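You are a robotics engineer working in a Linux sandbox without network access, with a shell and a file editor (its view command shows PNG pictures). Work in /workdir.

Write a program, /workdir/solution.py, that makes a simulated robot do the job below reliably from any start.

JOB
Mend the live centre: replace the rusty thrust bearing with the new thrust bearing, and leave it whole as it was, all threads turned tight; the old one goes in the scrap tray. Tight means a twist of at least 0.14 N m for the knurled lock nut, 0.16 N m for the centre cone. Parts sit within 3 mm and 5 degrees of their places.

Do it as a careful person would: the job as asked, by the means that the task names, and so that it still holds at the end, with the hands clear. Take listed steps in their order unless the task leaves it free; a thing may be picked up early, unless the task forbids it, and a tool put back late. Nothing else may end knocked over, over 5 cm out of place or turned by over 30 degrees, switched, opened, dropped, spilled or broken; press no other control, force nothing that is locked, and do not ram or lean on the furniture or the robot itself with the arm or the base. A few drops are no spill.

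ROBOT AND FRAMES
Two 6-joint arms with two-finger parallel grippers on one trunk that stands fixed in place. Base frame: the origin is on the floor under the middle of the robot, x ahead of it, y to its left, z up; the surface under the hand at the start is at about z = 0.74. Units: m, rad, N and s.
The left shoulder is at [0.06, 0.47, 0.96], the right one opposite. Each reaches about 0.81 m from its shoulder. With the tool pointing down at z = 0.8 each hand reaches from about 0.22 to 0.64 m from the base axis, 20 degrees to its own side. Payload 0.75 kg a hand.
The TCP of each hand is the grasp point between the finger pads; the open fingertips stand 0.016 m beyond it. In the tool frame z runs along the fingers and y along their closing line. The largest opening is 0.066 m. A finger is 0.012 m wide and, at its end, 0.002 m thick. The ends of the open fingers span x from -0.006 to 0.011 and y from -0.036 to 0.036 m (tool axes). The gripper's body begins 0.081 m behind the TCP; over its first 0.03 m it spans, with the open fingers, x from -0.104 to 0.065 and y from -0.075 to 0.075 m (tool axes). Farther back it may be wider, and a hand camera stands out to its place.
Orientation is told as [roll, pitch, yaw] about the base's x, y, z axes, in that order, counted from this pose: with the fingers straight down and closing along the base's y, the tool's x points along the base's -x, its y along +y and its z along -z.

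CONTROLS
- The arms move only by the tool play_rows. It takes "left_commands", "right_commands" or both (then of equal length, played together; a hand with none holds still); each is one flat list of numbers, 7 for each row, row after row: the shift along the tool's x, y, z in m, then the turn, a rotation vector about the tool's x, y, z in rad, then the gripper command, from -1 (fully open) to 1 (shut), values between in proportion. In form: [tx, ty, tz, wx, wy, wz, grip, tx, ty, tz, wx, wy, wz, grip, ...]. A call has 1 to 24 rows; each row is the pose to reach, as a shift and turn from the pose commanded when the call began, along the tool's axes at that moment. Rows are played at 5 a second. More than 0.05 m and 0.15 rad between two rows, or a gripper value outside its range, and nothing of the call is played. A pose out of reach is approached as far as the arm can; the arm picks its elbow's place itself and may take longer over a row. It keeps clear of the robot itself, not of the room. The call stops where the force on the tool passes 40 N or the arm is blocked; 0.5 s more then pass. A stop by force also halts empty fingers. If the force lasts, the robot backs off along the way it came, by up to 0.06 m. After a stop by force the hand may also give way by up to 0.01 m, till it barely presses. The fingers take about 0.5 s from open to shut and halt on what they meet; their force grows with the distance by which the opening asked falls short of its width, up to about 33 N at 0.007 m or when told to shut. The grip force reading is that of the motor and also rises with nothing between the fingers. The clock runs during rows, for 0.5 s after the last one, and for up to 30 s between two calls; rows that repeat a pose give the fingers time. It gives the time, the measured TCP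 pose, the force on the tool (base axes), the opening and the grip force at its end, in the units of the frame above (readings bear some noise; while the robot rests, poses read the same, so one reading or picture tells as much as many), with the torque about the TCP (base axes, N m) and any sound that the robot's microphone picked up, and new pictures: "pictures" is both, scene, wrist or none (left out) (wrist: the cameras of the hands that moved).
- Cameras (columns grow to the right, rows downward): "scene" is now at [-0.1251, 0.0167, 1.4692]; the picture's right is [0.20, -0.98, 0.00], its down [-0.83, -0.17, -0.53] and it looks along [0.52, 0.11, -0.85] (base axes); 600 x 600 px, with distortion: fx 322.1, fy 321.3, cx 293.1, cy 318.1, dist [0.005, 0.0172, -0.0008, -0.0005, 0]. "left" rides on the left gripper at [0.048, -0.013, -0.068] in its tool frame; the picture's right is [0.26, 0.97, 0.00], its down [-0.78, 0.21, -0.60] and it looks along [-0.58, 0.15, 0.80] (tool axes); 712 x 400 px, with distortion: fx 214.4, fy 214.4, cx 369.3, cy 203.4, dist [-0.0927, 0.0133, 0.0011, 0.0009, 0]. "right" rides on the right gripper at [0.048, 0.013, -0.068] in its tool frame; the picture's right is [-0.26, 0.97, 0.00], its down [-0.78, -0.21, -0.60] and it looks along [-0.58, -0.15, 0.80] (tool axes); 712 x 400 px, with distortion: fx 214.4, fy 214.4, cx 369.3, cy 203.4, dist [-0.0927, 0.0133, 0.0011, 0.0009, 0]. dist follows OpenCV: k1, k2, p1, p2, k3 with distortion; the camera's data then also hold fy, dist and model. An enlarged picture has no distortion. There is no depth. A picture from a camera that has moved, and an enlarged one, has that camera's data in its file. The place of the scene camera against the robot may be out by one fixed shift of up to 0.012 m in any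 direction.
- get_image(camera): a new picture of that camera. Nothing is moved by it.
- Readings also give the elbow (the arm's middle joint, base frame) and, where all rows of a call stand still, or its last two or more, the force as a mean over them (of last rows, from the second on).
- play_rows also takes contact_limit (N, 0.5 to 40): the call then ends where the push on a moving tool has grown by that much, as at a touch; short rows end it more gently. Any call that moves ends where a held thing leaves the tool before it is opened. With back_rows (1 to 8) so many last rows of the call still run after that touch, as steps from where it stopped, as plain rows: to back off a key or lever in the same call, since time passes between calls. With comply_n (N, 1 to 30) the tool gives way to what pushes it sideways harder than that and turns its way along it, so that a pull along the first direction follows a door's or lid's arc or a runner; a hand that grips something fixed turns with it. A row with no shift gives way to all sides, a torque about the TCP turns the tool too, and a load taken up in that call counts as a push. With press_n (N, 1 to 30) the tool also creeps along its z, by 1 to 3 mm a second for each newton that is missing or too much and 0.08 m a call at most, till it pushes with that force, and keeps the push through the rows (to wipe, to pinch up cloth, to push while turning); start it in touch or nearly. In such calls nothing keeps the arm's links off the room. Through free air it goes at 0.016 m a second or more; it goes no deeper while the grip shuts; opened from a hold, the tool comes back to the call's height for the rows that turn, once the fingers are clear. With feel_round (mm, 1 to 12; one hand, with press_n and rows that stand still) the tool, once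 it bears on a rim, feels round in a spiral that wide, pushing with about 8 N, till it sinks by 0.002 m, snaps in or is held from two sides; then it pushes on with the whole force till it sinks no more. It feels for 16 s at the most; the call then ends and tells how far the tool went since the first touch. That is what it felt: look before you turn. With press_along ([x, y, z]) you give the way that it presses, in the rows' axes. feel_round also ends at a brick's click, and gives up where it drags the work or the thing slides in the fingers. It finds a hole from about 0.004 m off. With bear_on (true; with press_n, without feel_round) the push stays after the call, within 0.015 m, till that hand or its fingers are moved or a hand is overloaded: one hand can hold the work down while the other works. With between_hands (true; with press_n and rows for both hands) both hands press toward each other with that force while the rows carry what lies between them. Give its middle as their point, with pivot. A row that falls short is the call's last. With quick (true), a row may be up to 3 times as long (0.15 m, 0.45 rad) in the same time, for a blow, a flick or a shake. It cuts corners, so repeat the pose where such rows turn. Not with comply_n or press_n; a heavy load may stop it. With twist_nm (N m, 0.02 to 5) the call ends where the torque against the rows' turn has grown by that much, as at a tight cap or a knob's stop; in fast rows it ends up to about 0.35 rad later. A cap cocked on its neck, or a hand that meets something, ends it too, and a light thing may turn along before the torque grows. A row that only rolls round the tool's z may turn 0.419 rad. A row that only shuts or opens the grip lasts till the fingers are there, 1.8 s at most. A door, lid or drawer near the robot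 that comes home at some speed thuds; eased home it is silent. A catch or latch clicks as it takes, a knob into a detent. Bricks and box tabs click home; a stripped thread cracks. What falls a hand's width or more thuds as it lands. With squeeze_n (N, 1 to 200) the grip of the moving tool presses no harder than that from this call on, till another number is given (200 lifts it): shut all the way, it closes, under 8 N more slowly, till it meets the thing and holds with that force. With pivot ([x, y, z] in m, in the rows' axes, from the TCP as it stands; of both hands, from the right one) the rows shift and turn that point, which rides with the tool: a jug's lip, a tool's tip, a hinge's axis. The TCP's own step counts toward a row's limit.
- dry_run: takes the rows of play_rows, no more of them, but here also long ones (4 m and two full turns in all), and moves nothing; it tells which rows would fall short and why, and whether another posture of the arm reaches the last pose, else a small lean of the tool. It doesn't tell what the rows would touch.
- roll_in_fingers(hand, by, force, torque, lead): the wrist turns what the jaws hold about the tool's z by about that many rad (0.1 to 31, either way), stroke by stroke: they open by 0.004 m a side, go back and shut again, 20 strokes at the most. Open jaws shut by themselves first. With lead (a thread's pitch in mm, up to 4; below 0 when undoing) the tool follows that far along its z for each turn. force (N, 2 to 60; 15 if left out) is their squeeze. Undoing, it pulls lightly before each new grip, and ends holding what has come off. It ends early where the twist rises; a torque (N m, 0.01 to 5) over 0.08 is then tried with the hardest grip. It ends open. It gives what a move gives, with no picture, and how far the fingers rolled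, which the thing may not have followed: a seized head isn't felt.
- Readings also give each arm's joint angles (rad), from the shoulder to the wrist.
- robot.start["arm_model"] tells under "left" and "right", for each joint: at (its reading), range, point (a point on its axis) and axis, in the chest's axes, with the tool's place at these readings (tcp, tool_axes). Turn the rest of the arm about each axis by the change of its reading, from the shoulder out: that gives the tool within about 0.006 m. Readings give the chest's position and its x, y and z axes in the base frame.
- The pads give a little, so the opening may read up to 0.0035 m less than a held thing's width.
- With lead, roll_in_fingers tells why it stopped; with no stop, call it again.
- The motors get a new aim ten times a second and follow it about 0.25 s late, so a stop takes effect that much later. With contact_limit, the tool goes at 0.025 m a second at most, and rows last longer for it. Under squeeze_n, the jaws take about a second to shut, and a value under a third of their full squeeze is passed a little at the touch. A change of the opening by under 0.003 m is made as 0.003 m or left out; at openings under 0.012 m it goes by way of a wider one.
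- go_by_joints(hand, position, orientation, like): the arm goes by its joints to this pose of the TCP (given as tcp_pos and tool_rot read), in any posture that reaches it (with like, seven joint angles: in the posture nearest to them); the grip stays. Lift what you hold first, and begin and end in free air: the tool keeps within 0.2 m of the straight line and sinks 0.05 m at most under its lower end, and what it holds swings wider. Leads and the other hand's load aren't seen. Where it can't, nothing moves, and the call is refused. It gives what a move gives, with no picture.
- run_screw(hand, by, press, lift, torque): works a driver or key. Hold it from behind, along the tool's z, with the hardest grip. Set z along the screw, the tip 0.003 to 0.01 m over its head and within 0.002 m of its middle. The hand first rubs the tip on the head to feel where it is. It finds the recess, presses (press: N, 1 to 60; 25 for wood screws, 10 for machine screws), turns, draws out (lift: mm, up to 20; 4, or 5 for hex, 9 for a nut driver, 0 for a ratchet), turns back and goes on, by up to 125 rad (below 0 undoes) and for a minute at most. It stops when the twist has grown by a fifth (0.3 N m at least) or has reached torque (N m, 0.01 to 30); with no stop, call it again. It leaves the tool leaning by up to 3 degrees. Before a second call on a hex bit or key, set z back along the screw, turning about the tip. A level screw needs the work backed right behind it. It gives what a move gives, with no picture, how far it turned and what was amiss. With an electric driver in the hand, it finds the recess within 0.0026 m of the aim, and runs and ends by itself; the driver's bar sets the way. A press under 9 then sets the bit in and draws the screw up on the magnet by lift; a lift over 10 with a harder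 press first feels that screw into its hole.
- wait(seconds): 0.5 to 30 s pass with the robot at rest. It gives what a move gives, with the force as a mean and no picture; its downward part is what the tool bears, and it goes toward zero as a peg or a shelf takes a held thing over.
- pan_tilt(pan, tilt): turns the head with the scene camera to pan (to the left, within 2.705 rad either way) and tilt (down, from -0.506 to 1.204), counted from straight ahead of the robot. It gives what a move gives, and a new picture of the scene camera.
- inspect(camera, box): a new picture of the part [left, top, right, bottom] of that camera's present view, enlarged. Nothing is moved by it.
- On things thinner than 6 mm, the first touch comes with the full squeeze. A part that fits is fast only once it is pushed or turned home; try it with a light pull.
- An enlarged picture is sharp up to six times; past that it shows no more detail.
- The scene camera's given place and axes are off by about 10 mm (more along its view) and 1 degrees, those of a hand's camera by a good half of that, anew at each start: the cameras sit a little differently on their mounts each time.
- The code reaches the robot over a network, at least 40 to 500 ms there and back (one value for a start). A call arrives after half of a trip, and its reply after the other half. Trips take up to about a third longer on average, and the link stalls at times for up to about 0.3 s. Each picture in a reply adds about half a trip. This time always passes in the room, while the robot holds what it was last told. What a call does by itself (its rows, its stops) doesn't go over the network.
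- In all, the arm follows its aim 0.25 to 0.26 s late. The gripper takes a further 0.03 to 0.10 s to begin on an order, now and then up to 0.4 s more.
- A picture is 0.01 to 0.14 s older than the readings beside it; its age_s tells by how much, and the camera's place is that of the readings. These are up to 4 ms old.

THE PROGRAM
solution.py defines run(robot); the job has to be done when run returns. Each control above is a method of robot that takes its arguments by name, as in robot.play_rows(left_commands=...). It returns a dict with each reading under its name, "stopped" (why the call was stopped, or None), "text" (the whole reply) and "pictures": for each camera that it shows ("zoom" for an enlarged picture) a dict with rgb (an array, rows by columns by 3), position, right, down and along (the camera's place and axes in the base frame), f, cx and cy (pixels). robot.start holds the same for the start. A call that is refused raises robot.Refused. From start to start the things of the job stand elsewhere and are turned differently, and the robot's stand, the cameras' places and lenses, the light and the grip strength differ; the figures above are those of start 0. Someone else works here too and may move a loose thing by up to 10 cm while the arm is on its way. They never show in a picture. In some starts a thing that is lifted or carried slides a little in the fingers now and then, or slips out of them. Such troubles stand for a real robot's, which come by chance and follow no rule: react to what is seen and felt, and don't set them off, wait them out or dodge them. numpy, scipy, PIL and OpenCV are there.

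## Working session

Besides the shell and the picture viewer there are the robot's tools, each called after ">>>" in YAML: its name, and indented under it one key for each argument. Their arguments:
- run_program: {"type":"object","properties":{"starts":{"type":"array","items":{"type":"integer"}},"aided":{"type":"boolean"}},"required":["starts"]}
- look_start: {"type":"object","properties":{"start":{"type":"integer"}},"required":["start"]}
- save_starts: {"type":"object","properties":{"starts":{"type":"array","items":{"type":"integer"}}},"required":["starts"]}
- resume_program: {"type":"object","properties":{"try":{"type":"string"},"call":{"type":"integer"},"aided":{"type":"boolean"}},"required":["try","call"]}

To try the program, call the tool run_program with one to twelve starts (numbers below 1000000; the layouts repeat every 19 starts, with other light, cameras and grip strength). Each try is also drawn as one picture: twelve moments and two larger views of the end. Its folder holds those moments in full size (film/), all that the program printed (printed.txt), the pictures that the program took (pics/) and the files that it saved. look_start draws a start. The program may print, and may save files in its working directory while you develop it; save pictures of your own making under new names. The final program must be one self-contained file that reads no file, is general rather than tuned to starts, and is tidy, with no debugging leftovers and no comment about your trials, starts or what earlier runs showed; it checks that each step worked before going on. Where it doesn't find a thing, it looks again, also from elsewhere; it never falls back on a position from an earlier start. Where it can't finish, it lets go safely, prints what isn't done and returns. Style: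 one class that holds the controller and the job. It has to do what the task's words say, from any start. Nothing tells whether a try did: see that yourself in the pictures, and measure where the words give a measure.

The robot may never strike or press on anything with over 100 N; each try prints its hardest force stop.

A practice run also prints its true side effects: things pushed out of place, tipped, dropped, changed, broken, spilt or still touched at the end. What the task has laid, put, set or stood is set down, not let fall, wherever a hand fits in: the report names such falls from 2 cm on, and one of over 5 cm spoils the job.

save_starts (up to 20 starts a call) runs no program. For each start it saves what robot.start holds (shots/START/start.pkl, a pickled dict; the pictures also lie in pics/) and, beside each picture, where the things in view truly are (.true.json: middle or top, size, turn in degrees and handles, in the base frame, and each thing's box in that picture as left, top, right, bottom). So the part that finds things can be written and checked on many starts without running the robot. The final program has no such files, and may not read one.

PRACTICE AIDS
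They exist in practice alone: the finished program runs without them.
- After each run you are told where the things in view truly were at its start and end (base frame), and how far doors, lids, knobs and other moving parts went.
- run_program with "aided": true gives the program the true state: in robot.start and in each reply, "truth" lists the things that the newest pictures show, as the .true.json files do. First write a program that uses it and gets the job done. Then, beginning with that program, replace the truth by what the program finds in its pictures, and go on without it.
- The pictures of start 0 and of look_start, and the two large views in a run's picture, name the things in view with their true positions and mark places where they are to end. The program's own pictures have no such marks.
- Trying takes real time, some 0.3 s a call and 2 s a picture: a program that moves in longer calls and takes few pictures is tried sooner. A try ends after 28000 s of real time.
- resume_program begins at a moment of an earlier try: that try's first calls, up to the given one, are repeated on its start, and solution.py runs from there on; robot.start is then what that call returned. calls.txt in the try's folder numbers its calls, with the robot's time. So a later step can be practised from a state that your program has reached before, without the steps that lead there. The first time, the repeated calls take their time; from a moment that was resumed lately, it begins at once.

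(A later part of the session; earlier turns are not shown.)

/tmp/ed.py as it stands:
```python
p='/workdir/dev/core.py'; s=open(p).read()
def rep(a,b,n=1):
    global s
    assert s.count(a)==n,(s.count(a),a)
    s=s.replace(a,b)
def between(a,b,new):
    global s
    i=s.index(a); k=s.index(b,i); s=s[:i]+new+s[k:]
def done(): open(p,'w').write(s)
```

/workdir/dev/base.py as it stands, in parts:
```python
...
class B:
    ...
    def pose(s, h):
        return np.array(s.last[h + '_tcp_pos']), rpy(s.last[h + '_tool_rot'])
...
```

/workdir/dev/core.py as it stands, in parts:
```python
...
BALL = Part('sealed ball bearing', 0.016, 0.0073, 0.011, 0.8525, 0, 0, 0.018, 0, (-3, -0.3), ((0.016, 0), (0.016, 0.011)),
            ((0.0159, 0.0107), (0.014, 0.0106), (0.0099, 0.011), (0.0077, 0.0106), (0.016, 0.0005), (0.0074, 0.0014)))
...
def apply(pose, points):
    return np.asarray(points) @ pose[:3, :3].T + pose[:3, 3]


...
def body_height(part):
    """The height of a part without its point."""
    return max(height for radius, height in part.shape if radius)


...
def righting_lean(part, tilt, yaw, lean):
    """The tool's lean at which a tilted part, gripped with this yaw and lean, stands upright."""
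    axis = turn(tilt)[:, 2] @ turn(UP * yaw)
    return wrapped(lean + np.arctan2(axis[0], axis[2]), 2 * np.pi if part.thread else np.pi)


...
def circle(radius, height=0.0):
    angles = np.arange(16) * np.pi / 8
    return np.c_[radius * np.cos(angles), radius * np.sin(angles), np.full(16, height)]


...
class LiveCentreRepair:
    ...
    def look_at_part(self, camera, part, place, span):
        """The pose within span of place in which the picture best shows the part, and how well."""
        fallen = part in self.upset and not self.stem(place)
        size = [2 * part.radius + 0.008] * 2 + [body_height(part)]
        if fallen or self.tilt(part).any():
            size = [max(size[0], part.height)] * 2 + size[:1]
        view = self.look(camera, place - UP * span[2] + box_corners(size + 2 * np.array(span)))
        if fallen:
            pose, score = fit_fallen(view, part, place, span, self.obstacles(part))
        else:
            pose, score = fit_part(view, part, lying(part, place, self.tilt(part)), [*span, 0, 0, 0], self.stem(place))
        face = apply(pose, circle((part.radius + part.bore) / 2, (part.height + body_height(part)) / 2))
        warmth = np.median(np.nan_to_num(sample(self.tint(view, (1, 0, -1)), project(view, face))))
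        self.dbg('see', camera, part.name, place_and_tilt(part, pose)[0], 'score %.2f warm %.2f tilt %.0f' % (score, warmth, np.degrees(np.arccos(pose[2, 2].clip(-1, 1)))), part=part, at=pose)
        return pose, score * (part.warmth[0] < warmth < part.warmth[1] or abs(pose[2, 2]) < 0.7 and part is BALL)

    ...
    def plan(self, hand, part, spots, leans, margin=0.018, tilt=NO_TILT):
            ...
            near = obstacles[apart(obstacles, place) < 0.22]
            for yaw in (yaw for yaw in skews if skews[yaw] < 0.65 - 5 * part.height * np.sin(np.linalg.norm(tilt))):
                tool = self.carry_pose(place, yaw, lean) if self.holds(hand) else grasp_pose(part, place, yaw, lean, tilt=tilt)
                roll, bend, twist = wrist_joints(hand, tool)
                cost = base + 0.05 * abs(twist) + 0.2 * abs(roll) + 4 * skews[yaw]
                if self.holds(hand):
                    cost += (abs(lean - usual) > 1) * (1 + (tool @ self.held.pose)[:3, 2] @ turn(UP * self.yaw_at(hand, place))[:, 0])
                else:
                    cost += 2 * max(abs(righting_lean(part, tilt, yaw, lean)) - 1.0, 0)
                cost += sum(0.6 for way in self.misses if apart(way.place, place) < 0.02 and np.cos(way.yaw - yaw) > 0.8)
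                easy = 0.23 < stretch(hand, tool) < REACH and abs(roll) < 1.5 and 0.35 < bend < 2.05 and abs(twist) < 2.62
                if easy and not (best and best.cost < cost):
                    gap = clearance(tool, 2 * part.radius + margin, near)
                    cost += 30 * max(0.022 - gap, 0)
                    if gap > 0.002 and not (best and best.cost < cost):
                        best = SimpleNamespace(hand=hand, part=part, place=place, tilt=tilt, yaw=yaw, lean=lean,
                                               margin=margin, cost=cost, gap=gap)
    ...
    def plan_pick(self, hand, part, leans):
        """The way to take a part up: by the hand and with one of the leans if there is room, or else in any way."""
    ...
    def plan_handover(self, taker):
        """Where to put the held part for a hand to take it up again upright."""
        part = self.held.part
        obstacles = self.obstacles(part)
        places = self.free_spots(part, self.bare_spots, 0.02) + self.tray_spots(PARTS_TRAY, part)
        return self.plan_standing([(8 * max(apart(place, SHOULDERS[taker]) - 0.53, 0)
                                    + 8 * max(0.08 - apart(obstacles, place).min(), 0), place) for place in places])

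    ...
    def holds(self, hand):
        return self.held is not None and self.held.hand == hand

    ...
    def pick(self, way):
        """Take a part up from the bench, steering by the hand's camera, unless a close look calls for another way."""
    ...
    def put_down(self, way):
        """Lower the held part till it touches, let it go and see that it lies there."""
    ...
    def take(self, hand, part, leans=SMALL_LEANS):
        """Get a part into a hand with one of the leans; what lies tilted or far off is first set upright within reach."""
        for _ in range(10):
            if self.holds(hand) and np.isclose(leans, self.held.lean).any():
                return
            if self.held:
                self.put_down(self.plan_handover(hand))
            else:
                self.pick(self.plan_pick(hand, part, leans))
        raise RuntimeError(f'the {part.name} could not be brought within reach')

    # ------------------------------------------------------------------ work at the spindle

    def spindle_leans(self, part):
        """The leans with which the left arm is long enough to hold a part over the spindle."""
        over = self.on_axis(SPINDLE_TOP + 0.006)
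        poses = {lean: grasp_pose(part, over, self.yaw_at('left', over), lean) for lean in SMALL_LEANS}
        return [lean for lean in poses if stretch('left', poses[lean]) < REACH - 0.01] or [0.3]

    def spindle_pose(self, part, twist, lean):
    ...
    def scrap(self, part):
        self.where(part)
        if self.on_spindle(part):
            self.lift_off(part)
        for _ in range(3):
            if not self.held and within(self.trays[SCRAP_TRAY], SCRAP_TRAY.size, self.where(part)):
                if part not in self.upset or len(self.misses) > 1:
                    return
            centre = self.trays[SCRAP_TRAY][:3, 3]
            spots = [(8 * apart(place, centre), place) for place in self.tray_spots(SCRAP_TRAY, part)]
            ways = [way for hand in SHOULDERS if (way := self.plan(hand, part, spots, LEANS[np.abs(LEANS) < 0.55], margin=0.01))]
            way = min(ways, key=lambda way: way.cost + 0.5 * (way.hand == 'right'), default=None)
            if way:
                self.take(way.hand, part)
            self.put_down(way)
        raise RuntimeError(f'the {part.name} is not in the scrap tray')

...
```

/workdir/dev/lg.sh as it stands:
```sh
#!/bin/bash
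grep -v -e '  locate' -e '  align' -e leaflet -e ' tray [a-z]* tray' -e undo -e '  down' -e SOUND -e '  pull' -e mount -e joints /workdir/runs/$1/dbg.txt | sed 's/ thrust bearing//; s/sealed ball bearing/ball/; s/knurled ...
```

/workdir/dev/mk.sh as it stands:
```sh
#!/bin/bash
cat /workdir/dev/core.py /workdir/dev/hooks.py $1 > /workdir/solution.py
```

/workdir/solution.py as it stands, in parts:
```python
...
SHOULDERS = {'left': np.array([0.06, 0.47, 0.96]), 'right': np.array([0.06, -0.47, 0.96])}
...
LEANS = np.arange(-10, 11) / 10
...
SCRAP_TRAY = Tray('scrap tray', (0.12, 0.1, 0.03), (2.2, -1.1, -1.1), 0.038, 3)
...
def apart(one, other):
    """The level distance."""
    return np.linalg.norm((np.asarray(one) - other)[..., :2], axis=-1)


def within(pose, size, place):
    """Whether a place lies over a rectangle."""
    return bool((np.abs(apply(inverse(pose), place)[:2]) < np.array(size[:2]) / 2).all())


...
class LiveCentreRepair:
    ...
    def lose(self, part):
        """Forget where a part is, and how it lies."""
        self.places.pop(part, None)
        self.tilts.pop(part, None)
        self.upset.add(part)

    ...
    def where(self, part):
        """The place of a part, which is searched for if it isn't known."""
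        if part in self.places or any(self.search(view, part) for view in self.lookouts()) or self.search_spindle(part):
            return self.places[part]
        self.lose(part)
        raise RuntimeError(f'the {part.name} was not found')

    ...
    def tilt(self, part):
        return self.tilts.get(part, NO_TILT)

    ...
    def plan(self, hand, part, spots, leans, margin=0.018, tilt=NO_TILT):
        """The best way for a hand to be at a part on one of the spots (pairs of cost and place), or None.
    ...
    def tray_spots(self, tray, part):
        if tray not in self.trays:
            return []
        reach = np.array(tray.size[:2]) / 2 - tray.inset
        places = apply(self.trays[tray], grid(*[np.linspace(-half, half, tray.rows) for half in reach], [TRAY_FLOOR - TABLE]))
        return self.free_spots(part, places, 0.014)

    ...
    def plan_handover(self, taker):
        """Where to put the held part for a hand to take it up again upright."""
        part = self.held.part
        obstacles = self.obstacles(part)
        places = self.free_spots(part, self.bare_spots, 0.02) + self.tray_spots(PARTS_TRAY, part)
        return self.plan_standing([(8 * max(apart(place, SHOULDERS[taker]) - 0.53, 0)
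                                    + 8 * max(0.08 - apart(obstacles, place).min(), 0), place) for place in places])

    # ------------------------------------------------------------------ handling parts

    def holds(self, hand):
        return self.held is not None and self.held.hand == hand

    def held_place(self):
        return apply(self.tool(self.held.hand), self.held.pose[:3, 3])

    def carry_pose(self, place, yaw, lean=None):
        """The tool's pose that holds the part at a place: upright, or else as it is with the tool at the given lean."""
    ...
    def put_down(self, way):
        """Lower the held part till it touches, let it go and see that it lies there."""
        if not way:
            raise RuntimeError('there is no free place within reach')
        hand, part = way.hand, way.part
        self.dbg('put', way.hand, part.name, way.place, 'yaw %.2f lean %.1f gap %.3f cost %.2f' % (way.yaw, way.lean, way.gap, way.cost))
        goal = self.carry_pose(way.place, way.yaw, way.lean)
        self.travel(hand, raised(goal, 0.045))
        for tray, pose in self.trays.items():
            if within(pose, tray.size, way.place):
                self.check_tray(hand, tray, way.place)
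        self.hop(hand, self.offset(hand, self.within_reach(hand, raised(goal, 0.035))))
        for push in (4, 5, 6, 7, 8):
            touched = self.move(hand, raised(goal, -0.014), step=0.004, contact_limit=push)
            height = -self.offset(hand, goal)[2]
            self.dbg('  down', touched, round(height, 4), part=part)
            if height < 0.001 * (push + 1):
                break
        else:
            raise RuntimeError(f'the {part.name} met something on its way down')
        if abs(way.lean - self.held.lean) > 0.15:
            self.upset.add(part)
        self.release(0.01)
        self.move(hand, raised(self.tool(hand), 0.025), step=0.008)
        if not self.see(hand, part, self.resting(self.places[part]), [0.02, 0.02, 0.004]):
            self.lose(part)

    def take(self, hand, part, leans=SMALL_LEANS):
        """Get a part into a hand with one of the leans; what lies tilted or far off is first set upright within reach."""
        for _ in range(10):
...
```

>>> run_program:
  starts: [3,4,7,10,12,15]
  aided: true

```text
start 3: the program ran to its end; ended at 697 s after 437 calls; force stops 0; side effects: centre nut on the floor; picture: runs/033_start3/film.png
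truly, at the start (base frame, m): thrust bearing middle [0.546, 0.111, 0.747], turned 99.0 degrees; centre cone middle [0.48, 0.18, 0.865], turned -90.0 degrees; scrap tray top [0.451, -0.072, 0.744], turned 47.0 degrees; scrap tray middle [0.451, -0.072, 0.755], turned 47.0 degrees; green parts tray middle [0.48, 0.405, 0.746], turned -90.0 degrees
truly, at the end (base frame, m): thrust bearing middle [0.546, 0.111, 0.747], turned 99.0 degrees; brass spacer middle [0.518, 0.349, 0.751], turned -113.0 degrees; sealed ball bearing middle [0.437, 0.348, 0.749], turned -135.0 degrees; centre cone middle [0.52, 0.465, 0.796], turned -37.0 degrees; rusty thrust bearing middle [0.433, 0.463, 0.751], turned 156.0 degrees; scrap tray top [0.449, -0.075, 0.744], turned 46.0 degrees; green parts tray middle [0.48, 0.405, 0.746], turned -90.0 degrees

start 4: the program ran to its end; ended at 4305 s after 1829 calls; force stops 0; side effects: thrust bearing worn was dropped, not set down; picture: runs/033_start4/film.png
truly, at the start (base frame, m): thrust bearing middle [0.393, -0.002, 0.747], turned 77.0 degrees; centre cone middle [0.48, 0.18, 0.865], turned -90.0 degrees; scrap tray top [0.505, 0.004, 0.744], turned 2.0 degrees; green parts tray middle [0.48, 0.405, 0.746], turned -90.0 degrees; scrap tray middle [0.505, 0.004, 0.755], turned 2.0 degrees
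truly, at the end (base frame, m): thrust bearing middle [0.393, -0.002, 0.747], turned 77.0 degrees; brass spacer middle [0.43, 0.498, 0.751], turned -45.0 degrees; sealed ball bearing middle [0.426, 0.385, 0.749], turned -65.0 degrees; knurled lock nut middle [0.791, 0.535, 0.747], turned 26.0 degrees; centre cone middle [0.685, 0.312, 0.761], turned -23.0 degrees; rusty thrust bearing middle [0.531, 0.035, 0.76], turned -85.0 degrees; scrap tray top [0.505, 0.003, 0.744], turned 2.0 degrees; scrap tray middle [0.505, 0.003, 0.755], turned 2.0 degrees; leaflet middle [0.762, 0.181, 0.873], turned -109.0 degrees; green parts tray middle [0.47, 0.44, 0.746], turned -91.0 degrees

start 7: the program ran to its end; ended at 3298 s after 1634 calls; force stops 2, the hardest at 45 N; side effects: none; picture: runs/033_start7/film.png
truly, at the start (base frame, m): thrust bearing middle [0.324, -0.084, 0.747], turned 8.0 degrees; centre cone middle [0.38, 0.13, 0.865], turned -90.0 degrees; scrap tray top [0.46, -0.14, 0.744], turned -90.0 degrees; scrap tray middle [0.46, -0.14, 0.755], turned -90.0 degrees; green parts tray middle [0.38, 0.355, 0.746], turned -90.0 degrees
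truly, at the end (base frame, m): thrust bearing middle [0.324, -0.084, 0.747], turned 8.0 degrees; brass spacer middle [0.332, 0.261, 0.756], turned -179.0 degrees; sealed ball bearing middle [0.437, 0.291, 0.749], turned -93.0 degrees; knurled lock nut middle [0.352, 0.289, 0.751], turned -70.0 degrees; centre cone middle [0.435, 0.405, 0.796], turned -158.0 degrees; rusty thrust bearing middle [0.35, 0.401, 0.751], turned 25.0 degrees; scrap tray top [0.46, -0.14, 0.744], turned -90.0 degrees; green parts tray middle [0.397, 0.346, 0.746], turned -89.0 degrees

start 10: the program ran to its end; ended at 1243 s after 840 calls; force stops 0; side effects: thrust bearing worn was dropped, not set down; picture: runs/033_start10/film.png
truly, at the start (base frame, m): thrust bearing middle [0.597, -0.028, 0.747], turned -42.0 degrees; centre cone middle [0.48, 0.08, 0.865], turned -90.0 degrees; scrap tray top [0.448, -0.077, 0.744], turned -58.0 degrees; scrap tray middle [0.448, -0.077, 0.755], turned -58.0 degrees
truly, at the end (base frame, m): thrust bearing middle [0.597, -0.028, 0.747], turned -42.0 degrees; brass spacer middle [0.425, 0.358, 0.751], turned -91.0 degrees; sealed ball bearing middle [0.512, 0.247, 0.749], turned -129.0 degrees; knurled lock nut middle [0.427, 0.247, 0.751], turned 0.0 degrees; centre cone middle [0.51, 0.363, 0.796], turned -133.0 degrees; rusty thrust bearing middle [0.494, -0.048, 0.756], turned -68.0 degrees; scrap tray top [0.446, -0.084, 0.744], turned -56.0 degrees; scrap tray middle [0.446, -0.084, 0.755], turned -56.0 degrees; green parts tray middle [0.472, 0.304, 0.746], turned -89.0 degrees; leaflet middle [0.765, 0.047, 0.873], turned -97.0 degrees

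start 12: the program ran to its end; ended at 976 s after 514 calls; force stops 0; side effects: none; picture: runs/033_start12/film.png
truly, at the start (base frame, m): thrust bearing middle [0.356, 0.005, 0.747], turned -160.0 degrees; centre cone middle [0.38, 0.18, 0.865], turned -90.0 degrees; scrap tray top [0.46, -0.09, 0.744], turned -90.0 degrees; scrap tray middle [0.46, -0.09, 0.755], turned -90.0 degrees; green parts tray middle [0.38, 0.405, 0.746], turned -90.0 degrees
truly, at the end (base frame, m): thrust bearing middle [0.356, 0.005, 0.747], turned -160.0 degrees; sealed ball bearing middle [0.423, 0.346, 0.749], turned -106.0 degrees; centre cone middle [0.426, 0.458, 0.796], turned 148.0 degrees; rusty thrust bearing middle [0.271, -0.06, 0.747], turned -50.0 degrees; scrap tray top [0.46, -0.09, 0.744], turned -90.0 degrees; scrap tray middle [0.46, -0.09, 0.755], turned -90.0 degrees

start 15: the program ran to its end; ended at 2986 s after 1065 calls; force stops 0; side effects: thrust bearing worn on the floor; thrust bearing worn was dropped, not set down; picture: runs/033_start15/film.png
truly, at the start (base frame, m): thrust bearing middle [0.276, -0.078, 0.747], turned 112.0 degrees; centre cone middle [0.33, 0.18, 0.865], turned -90.0 degrees; scrap tray top [0.41, -0.09, 0.744], turned -90.0 degrees; scrap tray middle [0.41, -0.09, 0.755], turned -90.0 degrees; leaflet middle [0.627, 0.177, 0.873], turned -86.0 degrees; green parts tray middle [0.33, 0.405, 0.746], turned -90.0 degrees
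truly, at the end (base frame, m): thrust bearing middle [0.276, -0.078, 0.747], turned 112.0 degrees; brass spacer middle [0.367, 0.481, 0.751], turned -169.0 degrees; sealed ball bearing middle [0.373, 0.367, 0.749], turned -48.0 degrees; knurled lock nut middle [0.289, 0.364, 0.751], turned -118.0 degrees; centre cone middle [0.506, 0.335, 0.761], turned 4.0 degrees; rusty thrust bearing middle [-0.041, -0.26, 0.016], turned 66.0 degrees; scrap tray top [0.414, -0.091, 0.744], turned -87.0 degrees; green parts tray middle [0.331, 0.422, 0.746], turned -88.0 degrees
```

```bash
cd /workdir; cat > dev/sum5.sh <<'E'
for d in /workdir/runs/$1_start*; do r=$(basename $d); echo == $r; /workdir/dev/lg.sh $r | grep -E "DROP|BACK|LOST|PRINT|STOPPED|Error" | cut -c1-110 | awk '{k=$0; sub(/^[0-9]+ /,"",k); if(k!=p) print; p=k}' | sed 's/PRINT Trouble: //; s/BACK \([a-z]*\) \[.*\]/BACK/' | tr '\n' '|' | cut -c1-1100; echo; done
E
bash dev/sum5.sh 033
```

```text
== 033_start10
114 DROP cone [0.481, 0.365, 0.765] 90|188 BACK 0|278 DROP nut [0.369, 0.078, 0.747] 0|315 BACK 0|336 DROP ball [0.471, 0.224, 0.749] 180|372 BACK 180|398 DROP spacer [0.417, 0.365, 0.751] 0|438 BACK 0|463 DROP rusty [0.494, -0.048, 0.756] 90|478 there is no way to reach the rusty.|620 the rusty was not found.|744 there is no way to reach the rusty.|840 the rusty was not found.|840 LOST rusty the step failed again and again|

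== 033_start12
89 DROP cone [0.384, 0.412, 0.765] 90|204 BACK 0|280 DROP nut [0.44, 0.34, 0.751] 0|317 BACK 0|343 DROP ball [0.424, 0.34, 0.749] 0|383 BACK 0|407 DROP spacer [0.353, 0.366, 0.751] 0|448 BACK 0|473 DROP rusty [0.334, 0.06, 0.747] 0|514 BACK 0|

== 033_start15
88 DROP cone [0.506, 0.335, 0.761] 90|109 there is no way to reach the cone.|658 LOST cone the step failed again and again|724 DROP nut [0.329, 0.365, 0.751] 180|878 the nut could not be brought within reach.|921 BACK 0|945 DROP ball [0.391, 0.37, 0.749] 0|980 BACK 0|1003 DROP spacer [0.302, 0.402, 0.751] 0|1041 BACK 0|1065 DROP rusty [-0.041, -0.26, 0.016] 90|

== 033_start3
81 DROP cone [0.429, 0.458, 0.796] 0|115 BACK 0|178 DROP nut [-0.415, 0.986, 0.014] 90|201 DROP ball [0.423, 0.292, 0.752] 154|265 BACK 180|285 DROP spacer [0.581, 0.296, 0.747] 0|322 BACK 0|346 DROP rusty [0.578, -0.037, 0.747] 180|437 BACK 180|

== 033_start4
90 DROP cone [0.685, 0.312, 0.761] 90|194 there is no way to reach the cone.|728 LOST cone the step failed again and again|806 DROP nut [0.791, 0.535, 0.747] 180|897 the nut was not found.|952 there is no way to reach the nut.|1045 the nut was not found.|1177 the nut is not where it was.|1270 the nut was not found.|1363 LOST nut the step failed again and again|1384 DROP ball [0.451, 0.36, 0.749] 0|1419 BACK 0|1444 DROP spacer [0.513, 0.262, 0.747] 0|1483 BACK 0|1509 DROP rusty [0.531, 0.035, 0.76] 90|1522 there is no way to reach the rusty.|1734 the rusty was not found.|1829 LOST rusty the step failed again and again|

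== 033_start7
84 DROP cone [0.226, 0.191, 0.761] 90|105 there is no way to reach the cone.|217 the cone is not where it was.|302 there is no way to reach the cone.|495 BACK 0|554 DROP nut [0.638, 0.457, 0.747] 180|669 play_rows STOPPED stopped in row 6 (left hand): the held thing left the tool; the commanded pose is now th|669 the nut slipped out of the fingers.|709 BACK 0|732 DROP ball [0.419, 0.302, 0.749] 0|768 BACK 0|792 DROP spacer [0.321, 0.266, 0.756] 90|812 the spacer is not where it was.|909 the spacer was not found.|1389 LOST spacer the step failed again and again|1409 DROP rusty [0.379, 0.076, 0.759] 0|1423 there is no way to reach the rusty.|1472 play_rows STOPPED stopped in row 9 (left hand): the force on the tool passed its limit at 42 N (the readi|1472 stopped in row 9 (left hand): the force on the tool passed its limit at 42 N (the readings|1501 play_rows STOPPED stopped in row 9 (left hand): the force on the tool passed its limit at 45 N (the readi|1501 stopped in row 9 (left hand): the force on the tool passed its limit at 45 N (the readings|1538 the fingers missed the rusty.|163
```

```bash
cd /workdir; f(){ dev/lg.sh $1 | awk -v a=$2 -v b=$3 '$1>=a && $1<=b' | grep -E "$4" | sed 's/margin 0.018//; s/TRUE z [^ ]* /T /' | cut -c1-135; }; f 033_start7 792 830 "spacer" | head -14; echo; f 033_start15 724 921 "pick (left|right)|put |hold |PRINT" | head -24; echo; f 033_start7 1409 1475 "pick (left|right)|put |hold |PRINT|see (left|right) rusty" | tail -4
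```

```text
792 DROP spacer [0.321, 0.266, 0.756] 90
798 STEP regain spacer 0 t 2020 real 2945
801 see scene spacer [0.3164 0.2728 0.7397] score 0.33 warm 0.84 tilt 110 T tilt 90 err [-2.1 2.4 -3.1]
802 see scene spacer [0.3128 0.2709 0.7454] score 0.33 warm 0.84 tilt 110 T tilt 90 err [-5.8 0.5 2.6]
803 see scene spacer [0.3573 0.154 0.783 ] score 0.15 warm -0.29 tilt 77 T tilt 90 err [ 38.8 -116.4 39.8]
804 see scene spacer [0.3713 0.4369 0.7422] score 0.14 warm -0.19 tilt 93 T tilt 90 err [ 52.8 166.5 -2. ]
805 see scene spacer [0.3638 0.1585 0.779 ] score 0.11 warm -0.28 tilt 106 T tilt 90 err [ 45.3 -111.9 36. ]
806 see scene spacer [0.4679 0.1342 0.74 ] score 0.11 warm -0.06 tilt 0 T tilt 90 err [ 149.3 -136.2 -9. ]
806 pick left spacer [0.3164 0.2728 0.747 ] [ 0.178 -1.2122 0. ] yaw 3.40 lean 0.0 gap 0.002 cost 1.59 margin 0.010 
812 see left spacer [0.3205 0.2703 0.7503] score 0.36 warm 0.16 tilt 90 T tilt 90 err [ 1.9 -0.1 5.8]
812 PRINT Trouble: the spacer is not where it was.
812 STEP regain spacer 1 t 2043 real 2972
824 see scene spacer [0.3162 0.2728 0.7397] score 0.33 warm 0.83 tilt 110 T tilt 90 err [-2.4 2.4 -3.1]
825 see scene spacer [0.3153 0.2721 0.7412] score 0.33 warm 0.85 tilt 110 T tilt 90 err [-3.3 1.7 -1.6]

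735 pick left nut [0.3287 0.3666 0.744 ] [0. 3.1416 0. ] yaw 0.65 lean -0.6 gap 0.019 cost 3.89  
751 hold nut [5.5 0.6 7.1] 0.38 [5.3 0.6 7. ] 0.39 tip 1.9 T tilt 179 err [-0.6 0. -3.3]
751 put left nut [0.28 0.04 0.74] yaw 4.97 lean -0.5 gap 0.027 cost 4.20 
765 pick left nut [0.2807 0.0384 0.74 ] [0. 3.1416 0. ] yaw 4.97 lean -0.5 gap 0.025 cost 3.81  
782 hold nut [ 4.6 0.5 11.2] 0.39 [ 5.6 0.5 10.5] 0.4 tip -1.9 T tilt 179 err [ 1.2 0. -3.6]
782 put left nut [0.28 0.02 0.74] yaw 1.70 lean -0.4 gap 0.024 cost 4.15 
792 pick left nut [0.2778 0.0193 0.74 ] [0. 3.1416 0. ] yaw 0.00 lean -0.6 gap 0.020 cost 3.88  
812 hold nut [ 3.6 0.2 10.7] 0.36 [ 4.4 0.2 10. ] 0.42 tip -2.4 T tilt 179 err [ 1.5 0.1 -1.4]
812 put left nut [0.44 0.28 0.74] yaw 1.83 lean 0.9 gap 0.004 cost 2.99 
822 pick left nut [0.4373 0.2798 0.74 ] [1.6526 0.3132 0. ] yaw 4.97 lean -0.6 gap 0.023 cost 1.16  
829 pick left nut [0.4389 0.2756 0.74 ] [-1.5235 -0.4223 0. ] yaw 1.83 lean -0.5 gap 0.024 cost 0.95  
847 hold nut [ 9.2 0.4 15.3] 0.48 [ 9. 0.4 15.2] 0.5 tip -1.0 T tilt 90 err [0.3 0.3 1. ]
847 put left nut [0.28 0.02 0.74] yaw 3.27 lean 0.6 gap 0.024 cost 0.71 
859 pick left nut [0.2885 0.0189 0.74 ] [0. 0. 0.] yaw 5.24 lean 0.0 gap 0.041 cost 0.00  
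878 hold nut [ 1.1 0.1 22. ] 0.45 [ 1.1 0.1 22. ] 0.45 tip 0.0 T tilt 0 err [ 2.2 -1.2 0.1]
878 PRINT Trouble: the nut could not be brought within reach.
883 put left nut [0.2901 0.3649 0.744 ] yaw 5.50 lean 0.0 gap 0.012 cost 0.63 
897 pick left nut [0.2877 0.3652 0.744 ] [0. 0. 0.] yaw 0.79 lean 0.0 gap 0.012 cost 0.36  
911 hold nut [ 2.6 0.1 18.8] 0.47 [ 3.1 0.1 18.4] 0.47 tip 1.4 T tilt 0 err [ 0.1 -0. 0.1]
911 put left nut [0.2902 0.3648 0.744 ] yaw 5.50 lean 0.0 gap 0.011 cost 0.67 

1466 see left rusty [0.3141 0.2687 0.7339] score 0.34 warm 0.40 tilt 91 T tilt 0 err [-62.5 188.3 -9. ]
1469 see left rusty [0.3142 0.2699 0.7355] score 0.29 warm 0.99 tilt 89 T tilt 0 err [-62.4 189.6 -7.3]
1471 see left rusty [0.3165 0.2681 0.7353] score 0.29 warm 0.98 tilt 89 T tilt 0 err [-60.1 187.7 -7.6]
1472 PRINT Trouble: stopped in row 9 (left hand): the force on the tool passed its limit at 42 N (the readings are from after the stop)
```

```bash
cd /workdir/dev; cat > /tmp/e3.py <<'E'
exec(open('/tmp/ed.py').read())
rep('''        face = apply(pose, circle((part.radius + part.bore) / 2, (part.height + body_height(part)) / 2))
''','''        on_side = abs(pose[2, 2]) < 0.7
        face = apply(pose, circle((part.radius + part.bore) / 2, (part.height + (not on_side) * body_height(part)) / 2))
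''')
rep("or abs(pose[2, 2]) < 0.7 and part is BALL)","or on_side and part is BALL)")
rep("cost += 2 * max(abs(righting_lean(part, tilt, yaw, lean)) - 1.0, 0)","cost += 3.5 * max(abs(righting_lean(part, tilt, yaw, lean)) - 1.0, 0)")
between("        for _ in range(10):\n            if self.holds(hand) and np.isclose","    # ------------------------------------------------------------------ work at the spindle",'''        for _ in range(7):
            if self.held:
                self.put_down(self.plan_handover(hand))
            self.pick(self.plan_pick(hand, part, leans))
            if self.holds(hand) and np.isclose(leans, self.held.lean).any():
                return
        raise RuntimeError(f'the {part.name} could not be brought within reach')

''')
rep('''            if way:
                self.take(way.hand, part)
''','''            if way and not self.holds(way.hand):
                self.take(way.hand, part)
''')
done()
E
python3 /tmp/e3.py; grep -n "def scrap" -A20 core.py; ./mk.sh
```

```text
1466:    def scrap(self, part):
1467-        self.where(part)
1468-        if self.on_spindle(part):
1469-            self.lift_off(part)
1470-        for _ in range(3):
1471-            if not self.held and within(self.trays[SCRAP_TRAY], SCRAP_TRAY.size, self.where(part)):
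1472-                if part not in self.upset or len(self.misses) > 1:
1473-                    return
1474-            centre = self.trays[SCRAP_TRAY][:3, 3]
1475-            spots = [(8 * apart(place, centre), place) for place in self.tray_spots(SCRAP_TRAY, part)]
1476-            ways = [way for hand in SHOULDERS if (way := self.plan(hand, part, spots, LEANS[np.abs(LEANS) < 0.55], margin=0.01))]
1477-            way = min(ways, key=lambda way: way.cost + 0.5 * (way.hand == 'right'), default=None)
1478-            if way and not self.holds(way.hand):
1479-                self.take(way.hand, part)
1480-            self.put_down(way)
1481-        raise RuntimeError(f'the {part.name} is not in the scrap tray')
1482-
1483-    def fit(self, part):
1484-        height = self.where(part)[2]
1485-        if not self.on_spindle(part):
1486-            self.take('left', part, self.spindle_leans(part))
```

```bash
cd /workdir/dev; cat > /tmp/e3.py <<'E'
exec(open('/tmp/ed.py').read())
between("        for _ in range(3):\n            if not self.held and within(self.trays[SCRAP_TRAY]","        raise RuntimeError(f'the {part.name} is not in the scrap tray')",'''        for _ in range(3):
            inside = not self.held and within(self.trays[SCRAP_TRAY], SCRAP_TRAY.size, self.where(part))
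            if inside and (part not in self.upset or len(self.misses) > 1):
                return
            way = self.plan_scrapping(part, SHOULDERS)
            if way and not self.holds(way.hand):
                self.take(way.hand, part)
                way = self.plan_scrapping(part, [way.hand])
            self.put_down(way)
''')
rep('''    # ------------------------------------------------------------------ handling parts
''','''    def plan_scrapping(self, part, hands):
        """Where, and with which of the hands, to lay a part in the scrap tray."""
        spots = [(8 * apart(place, self.trays[SCRAP_TRAY][:3, 3]), place) for place in self.tray_spots(SCRAP_TRAY, part)]
        ways = [way for hand in hands if (way := self.plan(hand, part, spots, LEANS[np.abs(LEANS) < 0.55], margin=0.01))]
        return min(ways, key=lambda way: way.cost + 0.5 * (way.hand == 'right'), default=None)

    # ------------------------------------------------------------------ handling parts
''')
rep('''[0.02, 0.02, 0.004]):
            self.lose(part)
''','''[0.02, 0.02, 0.004]):
            self.lose(part)
        elif not self.tilt(part).any():
            self.upset.discard(part)
''')
done()
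E
python3 /tmp/e3.py; ./mk.sh; python3 -c "import ast;ast.parse(open('/workdir/solution.py').read())"; cat > sumn.sh <<'E'
for d in /workdir/runs/$1_start*; do r=$(basename $d); x=$(/workdir/dev/lg.sh $r | grep -E "STOPPED|Error|NOT|SOUND" | cut -c1-90 | tr '\n' '|' | cut -c1-400); [ -n "$x" ] && echo "$r $x"; done; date
E
```

```text
(no output)
```

>>> run_program:
  starts: [60,67,68,70,71,72,73,74,75,76,77,78]
  aided: true

```text
start 60: the program ran to its end; ended at 940 s after 634 calls; force stops 0; side effects: none; picture: runs/034_start60/film.png
truly, at the start (base frame, m): thrust bearing middle [0.546, 0.111, 0.747], turned 99.0 degrees; centre cone middle [0.48, 0.18, 0.865], turned -90.0 degrees; scrap tray top [0.451, -0.072, 0.744], turned 47.0 degrees; scrap tray middle [0.451, -0.072, 0.755], turned 47.0 degrees; green parts tray middle [0.48, 0.405, 0.746], turned -90.0 degrees
truly, at the end (base frame, m): thrust bearing middle [0.48, 0.18, 0.831], turned 65.0 degrees; centre cone middle [0.48, 0.18, 0.865], turned 21.0 degrees; rusty thrust bearing middle [0.449, -0.077, 0.751], turned -38.0 degrees; scrap tray top [0.451, -0.072, 0.744], turned 47.0 degrees; green parts tray middle [0.48, 0.405, 0.746], turned -90.0 degrees

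start 67: the program ran to its end; ended at 1148 s after 800 calls; force stops 0; side effects: none; picture: runs/034_start67/film.png
truly, at the start (base frame, m): thrust bearing middle [0.597, -0.028, 0.747], turned -42.0 degrees; centre cone middle [0.48, 0.08, 0.865], turned -90.0 degrees; scrap tray top [0.448, -0.077, 0.744], turned -58.0 degrees; green parts tray middle [0.48, 0.305, 0.746], turned -90.0 degrees; scrap tray middle [0.448, -0.077, 0.755], turned -58.0 degrees
truly, at the end (base frame, m): centre cone middle [0.48, 0.08, 0.865], turned 174.0 degrees; rusty thrust bearing middle [0.447, -0.074, 0.751], turned -47.0 degrees; scrap tray top [0.448, -0.077, 0.744], turned -58.0 degrees; green parts tray middle [0.481, 0.305, 0.746], turned -90.0 degrees
653 Trouble: the knurled lock nut slipped out of the fingers.

start 68: the program ran to its end; ended at 1070 s after 618 calls; force stops 0; side effects: none; picture: runs/034_start68/film.png
truly, at the start (base frame, m): thrust bearing middle [0.483, 0.02, 0.747], turned -93.0 degrees; centre cone middle [0.48, 0.18, 0.865], turned -90.0 degrees; scrap tray top [0.56, -0.09, 0.744], turned -90.0 degrees; green parts tray middle [0.48, 0.405, 0.746], turned -90.0 degrees; scrap tray middle [0.56, -0.09, 0.755], turned -90.0 degrees
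truly, at the end (base frame, m): thrust bearing middle [0.48, 0.18, 0.831], turned -83.0 degrees; centre cone middle [0.48, 0.18, 0.865], turned -5.0 degrees; rusty thrust bearing middle [0.56, -0.089, 0.751], turned -146.0 degrees; scrap tray top [0.56, -0.09, 0.744], turned -90.0 degrees; green parts tray middle [0.481, 0.405, 0.746], turned -90.0 degrees

start 70: the program ran to its end; ended at 1194 s after 668 calls; force stops 0; side effects: none; picture: runs/034_start70/film.png
truly, at the start (base frame, m): thrust bearing middle [0.337, 0.014, 0.747], turned 38.0 degrees; centre cone middle [0.33, 0.13, 0.865], turned -90.0 degrees; scrap tray top [0.41, -0.14, 0.744], turned -90.0 degrees; scrap tray middle [0.41, -0.14, 0.755], turned -90.0 degrees; leaflet middle [0.598, 0.162, 0.873], turned -94.0 degrees; green parts tray middle [0.33, 0.355, 0.746], turned -90.0 degrees
truly, at the end (base frame, m): thrust bearing middle [0.33, 0.13, 0.831], turned 46.0 degrees; centre cone middle [0.33, 0.13, 0.865], turned 14.0 degrees; rusty thrust bearing middle [0.405, -0.143, 0.751], turned 73.0 degrees; scrap tray top [0.41, -0.14, 0.744], turned -90.0 degrees; green parts tray middle [0.332, 0.355, 0.746], turned -90.0 degrees; scrap tray middle [0.41, -0.14, 0.755], turned -90.0 degrees
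288 Trouble: the rusty thrust bearing is not where it was.

start 71: the program ran to its end; ended at 1154 s after 591 calls; force stops 0; side effects: none; picture: runs/034_start71/film.png
truly, at the start (base frame, m): thrust bearing middle [0.335, 0.042, 0.747], turned -30.0 degrees; centre cone middle [0.33, 0.18, 0.865], turned -90.0 degrees; scrap tray top [0.41, -0.09, 0.744], turned -90.0 degrees; leaflet middle [0.572, 0.223, 0.873], turned -89.0 degrees; green parts tray middle [0.33, 0.405, 0.746], turned -90.0 degrees; scrap tray middle [0.41, -0.09, 0.755], turned -90.0 degrees
truly, at the end (base frame, m): centre cone middle [0.33, 0.18, 0.865], turned 9.0 degrees; rusty thrust bearing middle [0.415, -0.085, 0.751], turned -172.0 degrees; scrap tray top [0.41, -0.09, 0.744], turned -90.0 degrees; green parts tray middle [0.33, 0.405, 0.746], turned -90.0 degrees

start 72: the program ran to its end; ended at 1245 s after 733 calls; force stops 0; side effects: none; picture: runs/034_start72/film.png
truly, at the start (base frame, m): thrust bearing middle [0.276, -0.078, 0.747], turned 112.0 degrees; centre cone middle [0.33, 0.18, 0.865], turned -90.0 degrees; scrap tray top [0.41, -0.09, 0.744], turned -90.0 degrees; scrap tray middle [0.41, -0.09, 0.755], turned -90.0 degrees; leaflet middle [0.627, 0.177, 0.873], turned -86.0 degrees; green parts tray middle [0.33, 0.405, 0.746], turned -90.0 degrees
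truly, at the end (base frame, m): thrust bearing middle [0.33, 0.18, 0.831], turned 132.0 degrees; centre cone middle [0.33, 0.18, 0.865], turned -2.0 degrees; rusty thrust bearing middle [0.413, -0.089, 0.751], turned 138.0 degrees; scrap tray top [0.41, -0.09, 0.744], turned -90.0 degrees; green parts tray middle [0.331, 0.405, 0.746], turned -90.0 degrees
529 Trouble: the knurled lock nut slipped out of the fingers.
582 Trouble: the knurled lock nut slipped out of the fingers.

start 73: the program ran to its end; ended at 1066 s after 589 calls; force stops 0; side effects: none; picture: runs/034_start73/film.png
truly, at the start (base frame, m): thrust bearing middle [0.331, 0.101, 0.747], turned 45.0 degrees; centre cone middle [0.43, 0.18, 0.865], turned -90.0 degrees; scrap tray top [0.476, 0.018, 0.744], turned 5.0 degrees; scrap tray middle [0.476, 0.018, 0.755], turned 5.0 degrees; green parts tray middle [0.43, 0.405, 0.746], turned -90.0 degrees
truly, at the end (base frame, m): thrust bearing middle [0.43, 0.18, 0.831], turned 22.0 degrees; centre cone middle [0.43, 0.18, 0.865], turned -67.0 degrees; rusty thrust bearing middle [0.475, 0.029, 0.751], turned -136.0 degrees; scrap tray top [0.476, 0.018, 0.744], turned 5.0 degrees; green parts tray middle [0.431, 0.405, 0.746], turned -90.0 degrees

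start 74: the program ran to its end; ended at 893 s after 598 calls; force stops 0; side effects: none; picture: runs/034_start74/film.png
truly, at the start (base frame, m): thrust bearing middle [0.521, 0.161, 0.747], turned 39.0 degrees; centre cone middle [0.43, 0.18, 0.865], turned -90.0 degrees; scrap tray top [0.488, 0.03, 0.744], turned 47.0 degrees; green parts tray middle [0.43, 0.405, 0.746], turned -90.0 degrees; scrap tray middle [0.488, 0.03, 0.755], turned 47.0 degrees
truly, at the end (base frame, m): centre cone middle [0.43, 0.18, 0.865], turned 30.0 degrees; rusty thrust bearing middle [0.483, 0.029, 0.751], turned -96.0 degrees; scrap tray top [0.488, 0.03, 0.744], turned 47.0 degrees; green parts tray middle [0.43, 0.405, 0.746], turned -90.0 degrees

start 75: the program ran to its end; ended at 987 s after 598 calls; force stops 0; side effects: none; picture: runs/034_start75/film.png
truly, at the start (base frame, m): thrust bearing middle [0.46, 0.153, 0.747], turned 50.0 degrees; centre cone middle [0.33, 0.18, 0.865], turned -90.0 degrees; scrap tray top [0.387, 0.047, 0.744], turned -91.0 degrees; green parts tray middle [0.33, 0.405, 0.746], turned -90.0 degrees; scrap tray middle [0.387, 0.047, 0.755], turned -91.0 degrees
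truly, at the end (base frame, m): thrust bearing middle [0.33, 0.18, 0.831], turned 86.0 degrees; centre cone middle [0.33, 0.18, 0.865], turned -87.0 degrees; rusty thrust bearing middle [0.39, 0.05, 0.751], turned -44.0 degrees; scrap tray top [0.387, 0.046, 0.744], turned -91.0 degrees; green parts tray middle [0.331, 0.404, 0.746], turned -90.0 degrees
246 Trouble: the new thrust bearing is not where it was.

start 76: the program ran to its end; ended at 862 s after 576 calls; force stops 0; side effects: none; picture: runs/034_start76/film.png
truly, at the start (base frame, m): thrust bearing middle [0.309, 0.144, 0.747], turned 104.0 degrees; centre cone middle [0.43, 0.13, 0.865], turned -90.0 degrees; scrap tray top [0.423, -0.107, 0.744], turned 67.0 degrees; scrap tray middle [0.423, -0.107, 0.755], turned 67.0 degrees; green parts tray middle [0.43, 0.355, 0.746], turned -90.0 degrees; leaflet middle [0.704, 0.122, 0.873], turned -100.0 degrees
truly, at the end (base frame, m): thrust bearing middle [0.43, 0.13, 0.831], turned 115.0 degrees; centre cone middle [0.43, 0.13, 0.865], turned 18.0 degrees; rusty thrust bearing middle [0.424, -0.109, 0.751], turned 163.0 degrees; scrap tray top [0.423, -0.107, 0.744], turned 67.0 degrees; green parts tray middle [0.431, 0.355, 0.746], turned -90.0 degrees

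start 77: the program ran to its end; ended at 846 s after 581 calls; force stops 0; side effects: none; picture: runs/034_start77/film.png
truly, at the start (base frame, m): thrust bearing middle [0.507, 0.067, 0.747], turned 124.0 degrees; centre cone middle [0.43, 0.18, 0.865], turned -90.0 degrees; scrap tray top [0.357, 0.044, 0.744], turned 9.0 degrees; scrap tray middle [0.357, 0.044, 0.755], turned 9.0 degrees; green parts tray middle [0.43, 0.405, 0.746], turned -90.0 degrees; leaflet middle [0.682, 0.191, 0.873], turned -88.0 degrees
truly, at the end (base frame, m): thrust bearing middle [0.43, 0.18, 0.831], turned 130.0 degrees; centre cone middle [0.43, 0.18, 0.865], turned -25.0 degrees; rusty thrust bearing middle [0.356, 0.047, 0.751], turned -130.0 degrees; scrap tray top [0.357, 0.044, 0.744], turned 9.0 degrees; green parts tray middle [0.431, 0.405, 0.746], turned -90.0 degrees
340 Trouble: the fingers missed the knurled lock nut.

start 78: the program ran to its end; ended at 1325 s after 890 calls; force stops 0; side effects: none; picture: runs/034_start78/film.png
truly, at the start (base frame, m): thrust bearing middle [0.536, 0.045, 0.747], turned -177.0 degrees; centre cone middle [0.43, 0.13, 0.865], turned -90.0 degrees; scrap tray top [0.445, -0.087, 0.744], turned -126.0 degrees; green parts tray middle [0.43, 0.355, 0.746], turned -90.0 degrees; scrap tray middle [0.445, -0.087, 0.755], turned -126.0 degrees
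truly, at the end (base frame, m): centre cone middle [0.43, 0.13, 0.865], turned 11.0 degrees; rusty thrust bearing middle [0.445, -0.089, 0.751], turned 36.0 degrees; scrap tray top [0.445, -0.087, 0.744], turned -126.0 degrees; green parts tray middle [0.432, 0.354, 0.746], turned -90.0 degrees
271 Trouble: the rusty thrust bearing is not where it was.
478 Trouble: the knurled lock nut slipped out of the fingers.
729 Trouble: the knurled lock nut slipped out of the fingers.
```

```bash
bash /workdir/dev/sumn.sh 034
```

```text
034_start67 653 play_rows STOPPED stopped in row 1 (left hand): the held thing left the tool; the comm|
034_start72 496 tighten NOT 0.06 [0. 0. 0.07 0.08 0.11 0.1 0.11 0.16 0.19 0.16 0.22 0.2 0.16 0.21 0.21|529 play_rows STOPPED stopped in row 2 (left hand): the held thing left the tool; the comm|582 play_rows STOPPED stopped in row 2 (left hand): the held thing left the tool; the comm|
034_start78 478 play_rows STOPPED stopped in row 11 (left hand): the held thing left the tool; the com|729 play_rows STOPPED stopped in row 2 (left hand): the held thing left the tool; the comm|
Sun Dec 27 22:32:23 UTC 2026
```

```bash
cd /workdir; ls; ls runs | tail -15; wc -l dev/core.py; cat dev/mk.sh; cat dev/lg.sh
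```

```text
dev
pics
runs
shots
solution.py
start0
033_start3
033_start4
033_start7
034_start60
034_start67
034_start68
034_start70
034_start71
034_start72
034_start73
034_start74
034_start75
034_start76
034_start77
034_start78
1552 dev/core.py
#!/bin/bash
cat /workdir/dev/core.py /workdir/dev/hooks.py $1 > /workdir/solution.py
#!/bin/bash
grep -v -e '  locate' -e '  align' -e leaflet -e ' tray [a-z]* tray' -e undo -e '  down' -e SOUND -e '  pull' -e mount -e joints /workdir/runs/$1/dbg.txt | sed 's/ thrust bearing//; s/sealed ball bearing/ball/; s/knurled lock //; s/brass //; s/centre cone/cone/; s/  */ /g' | cut -c1-150
```

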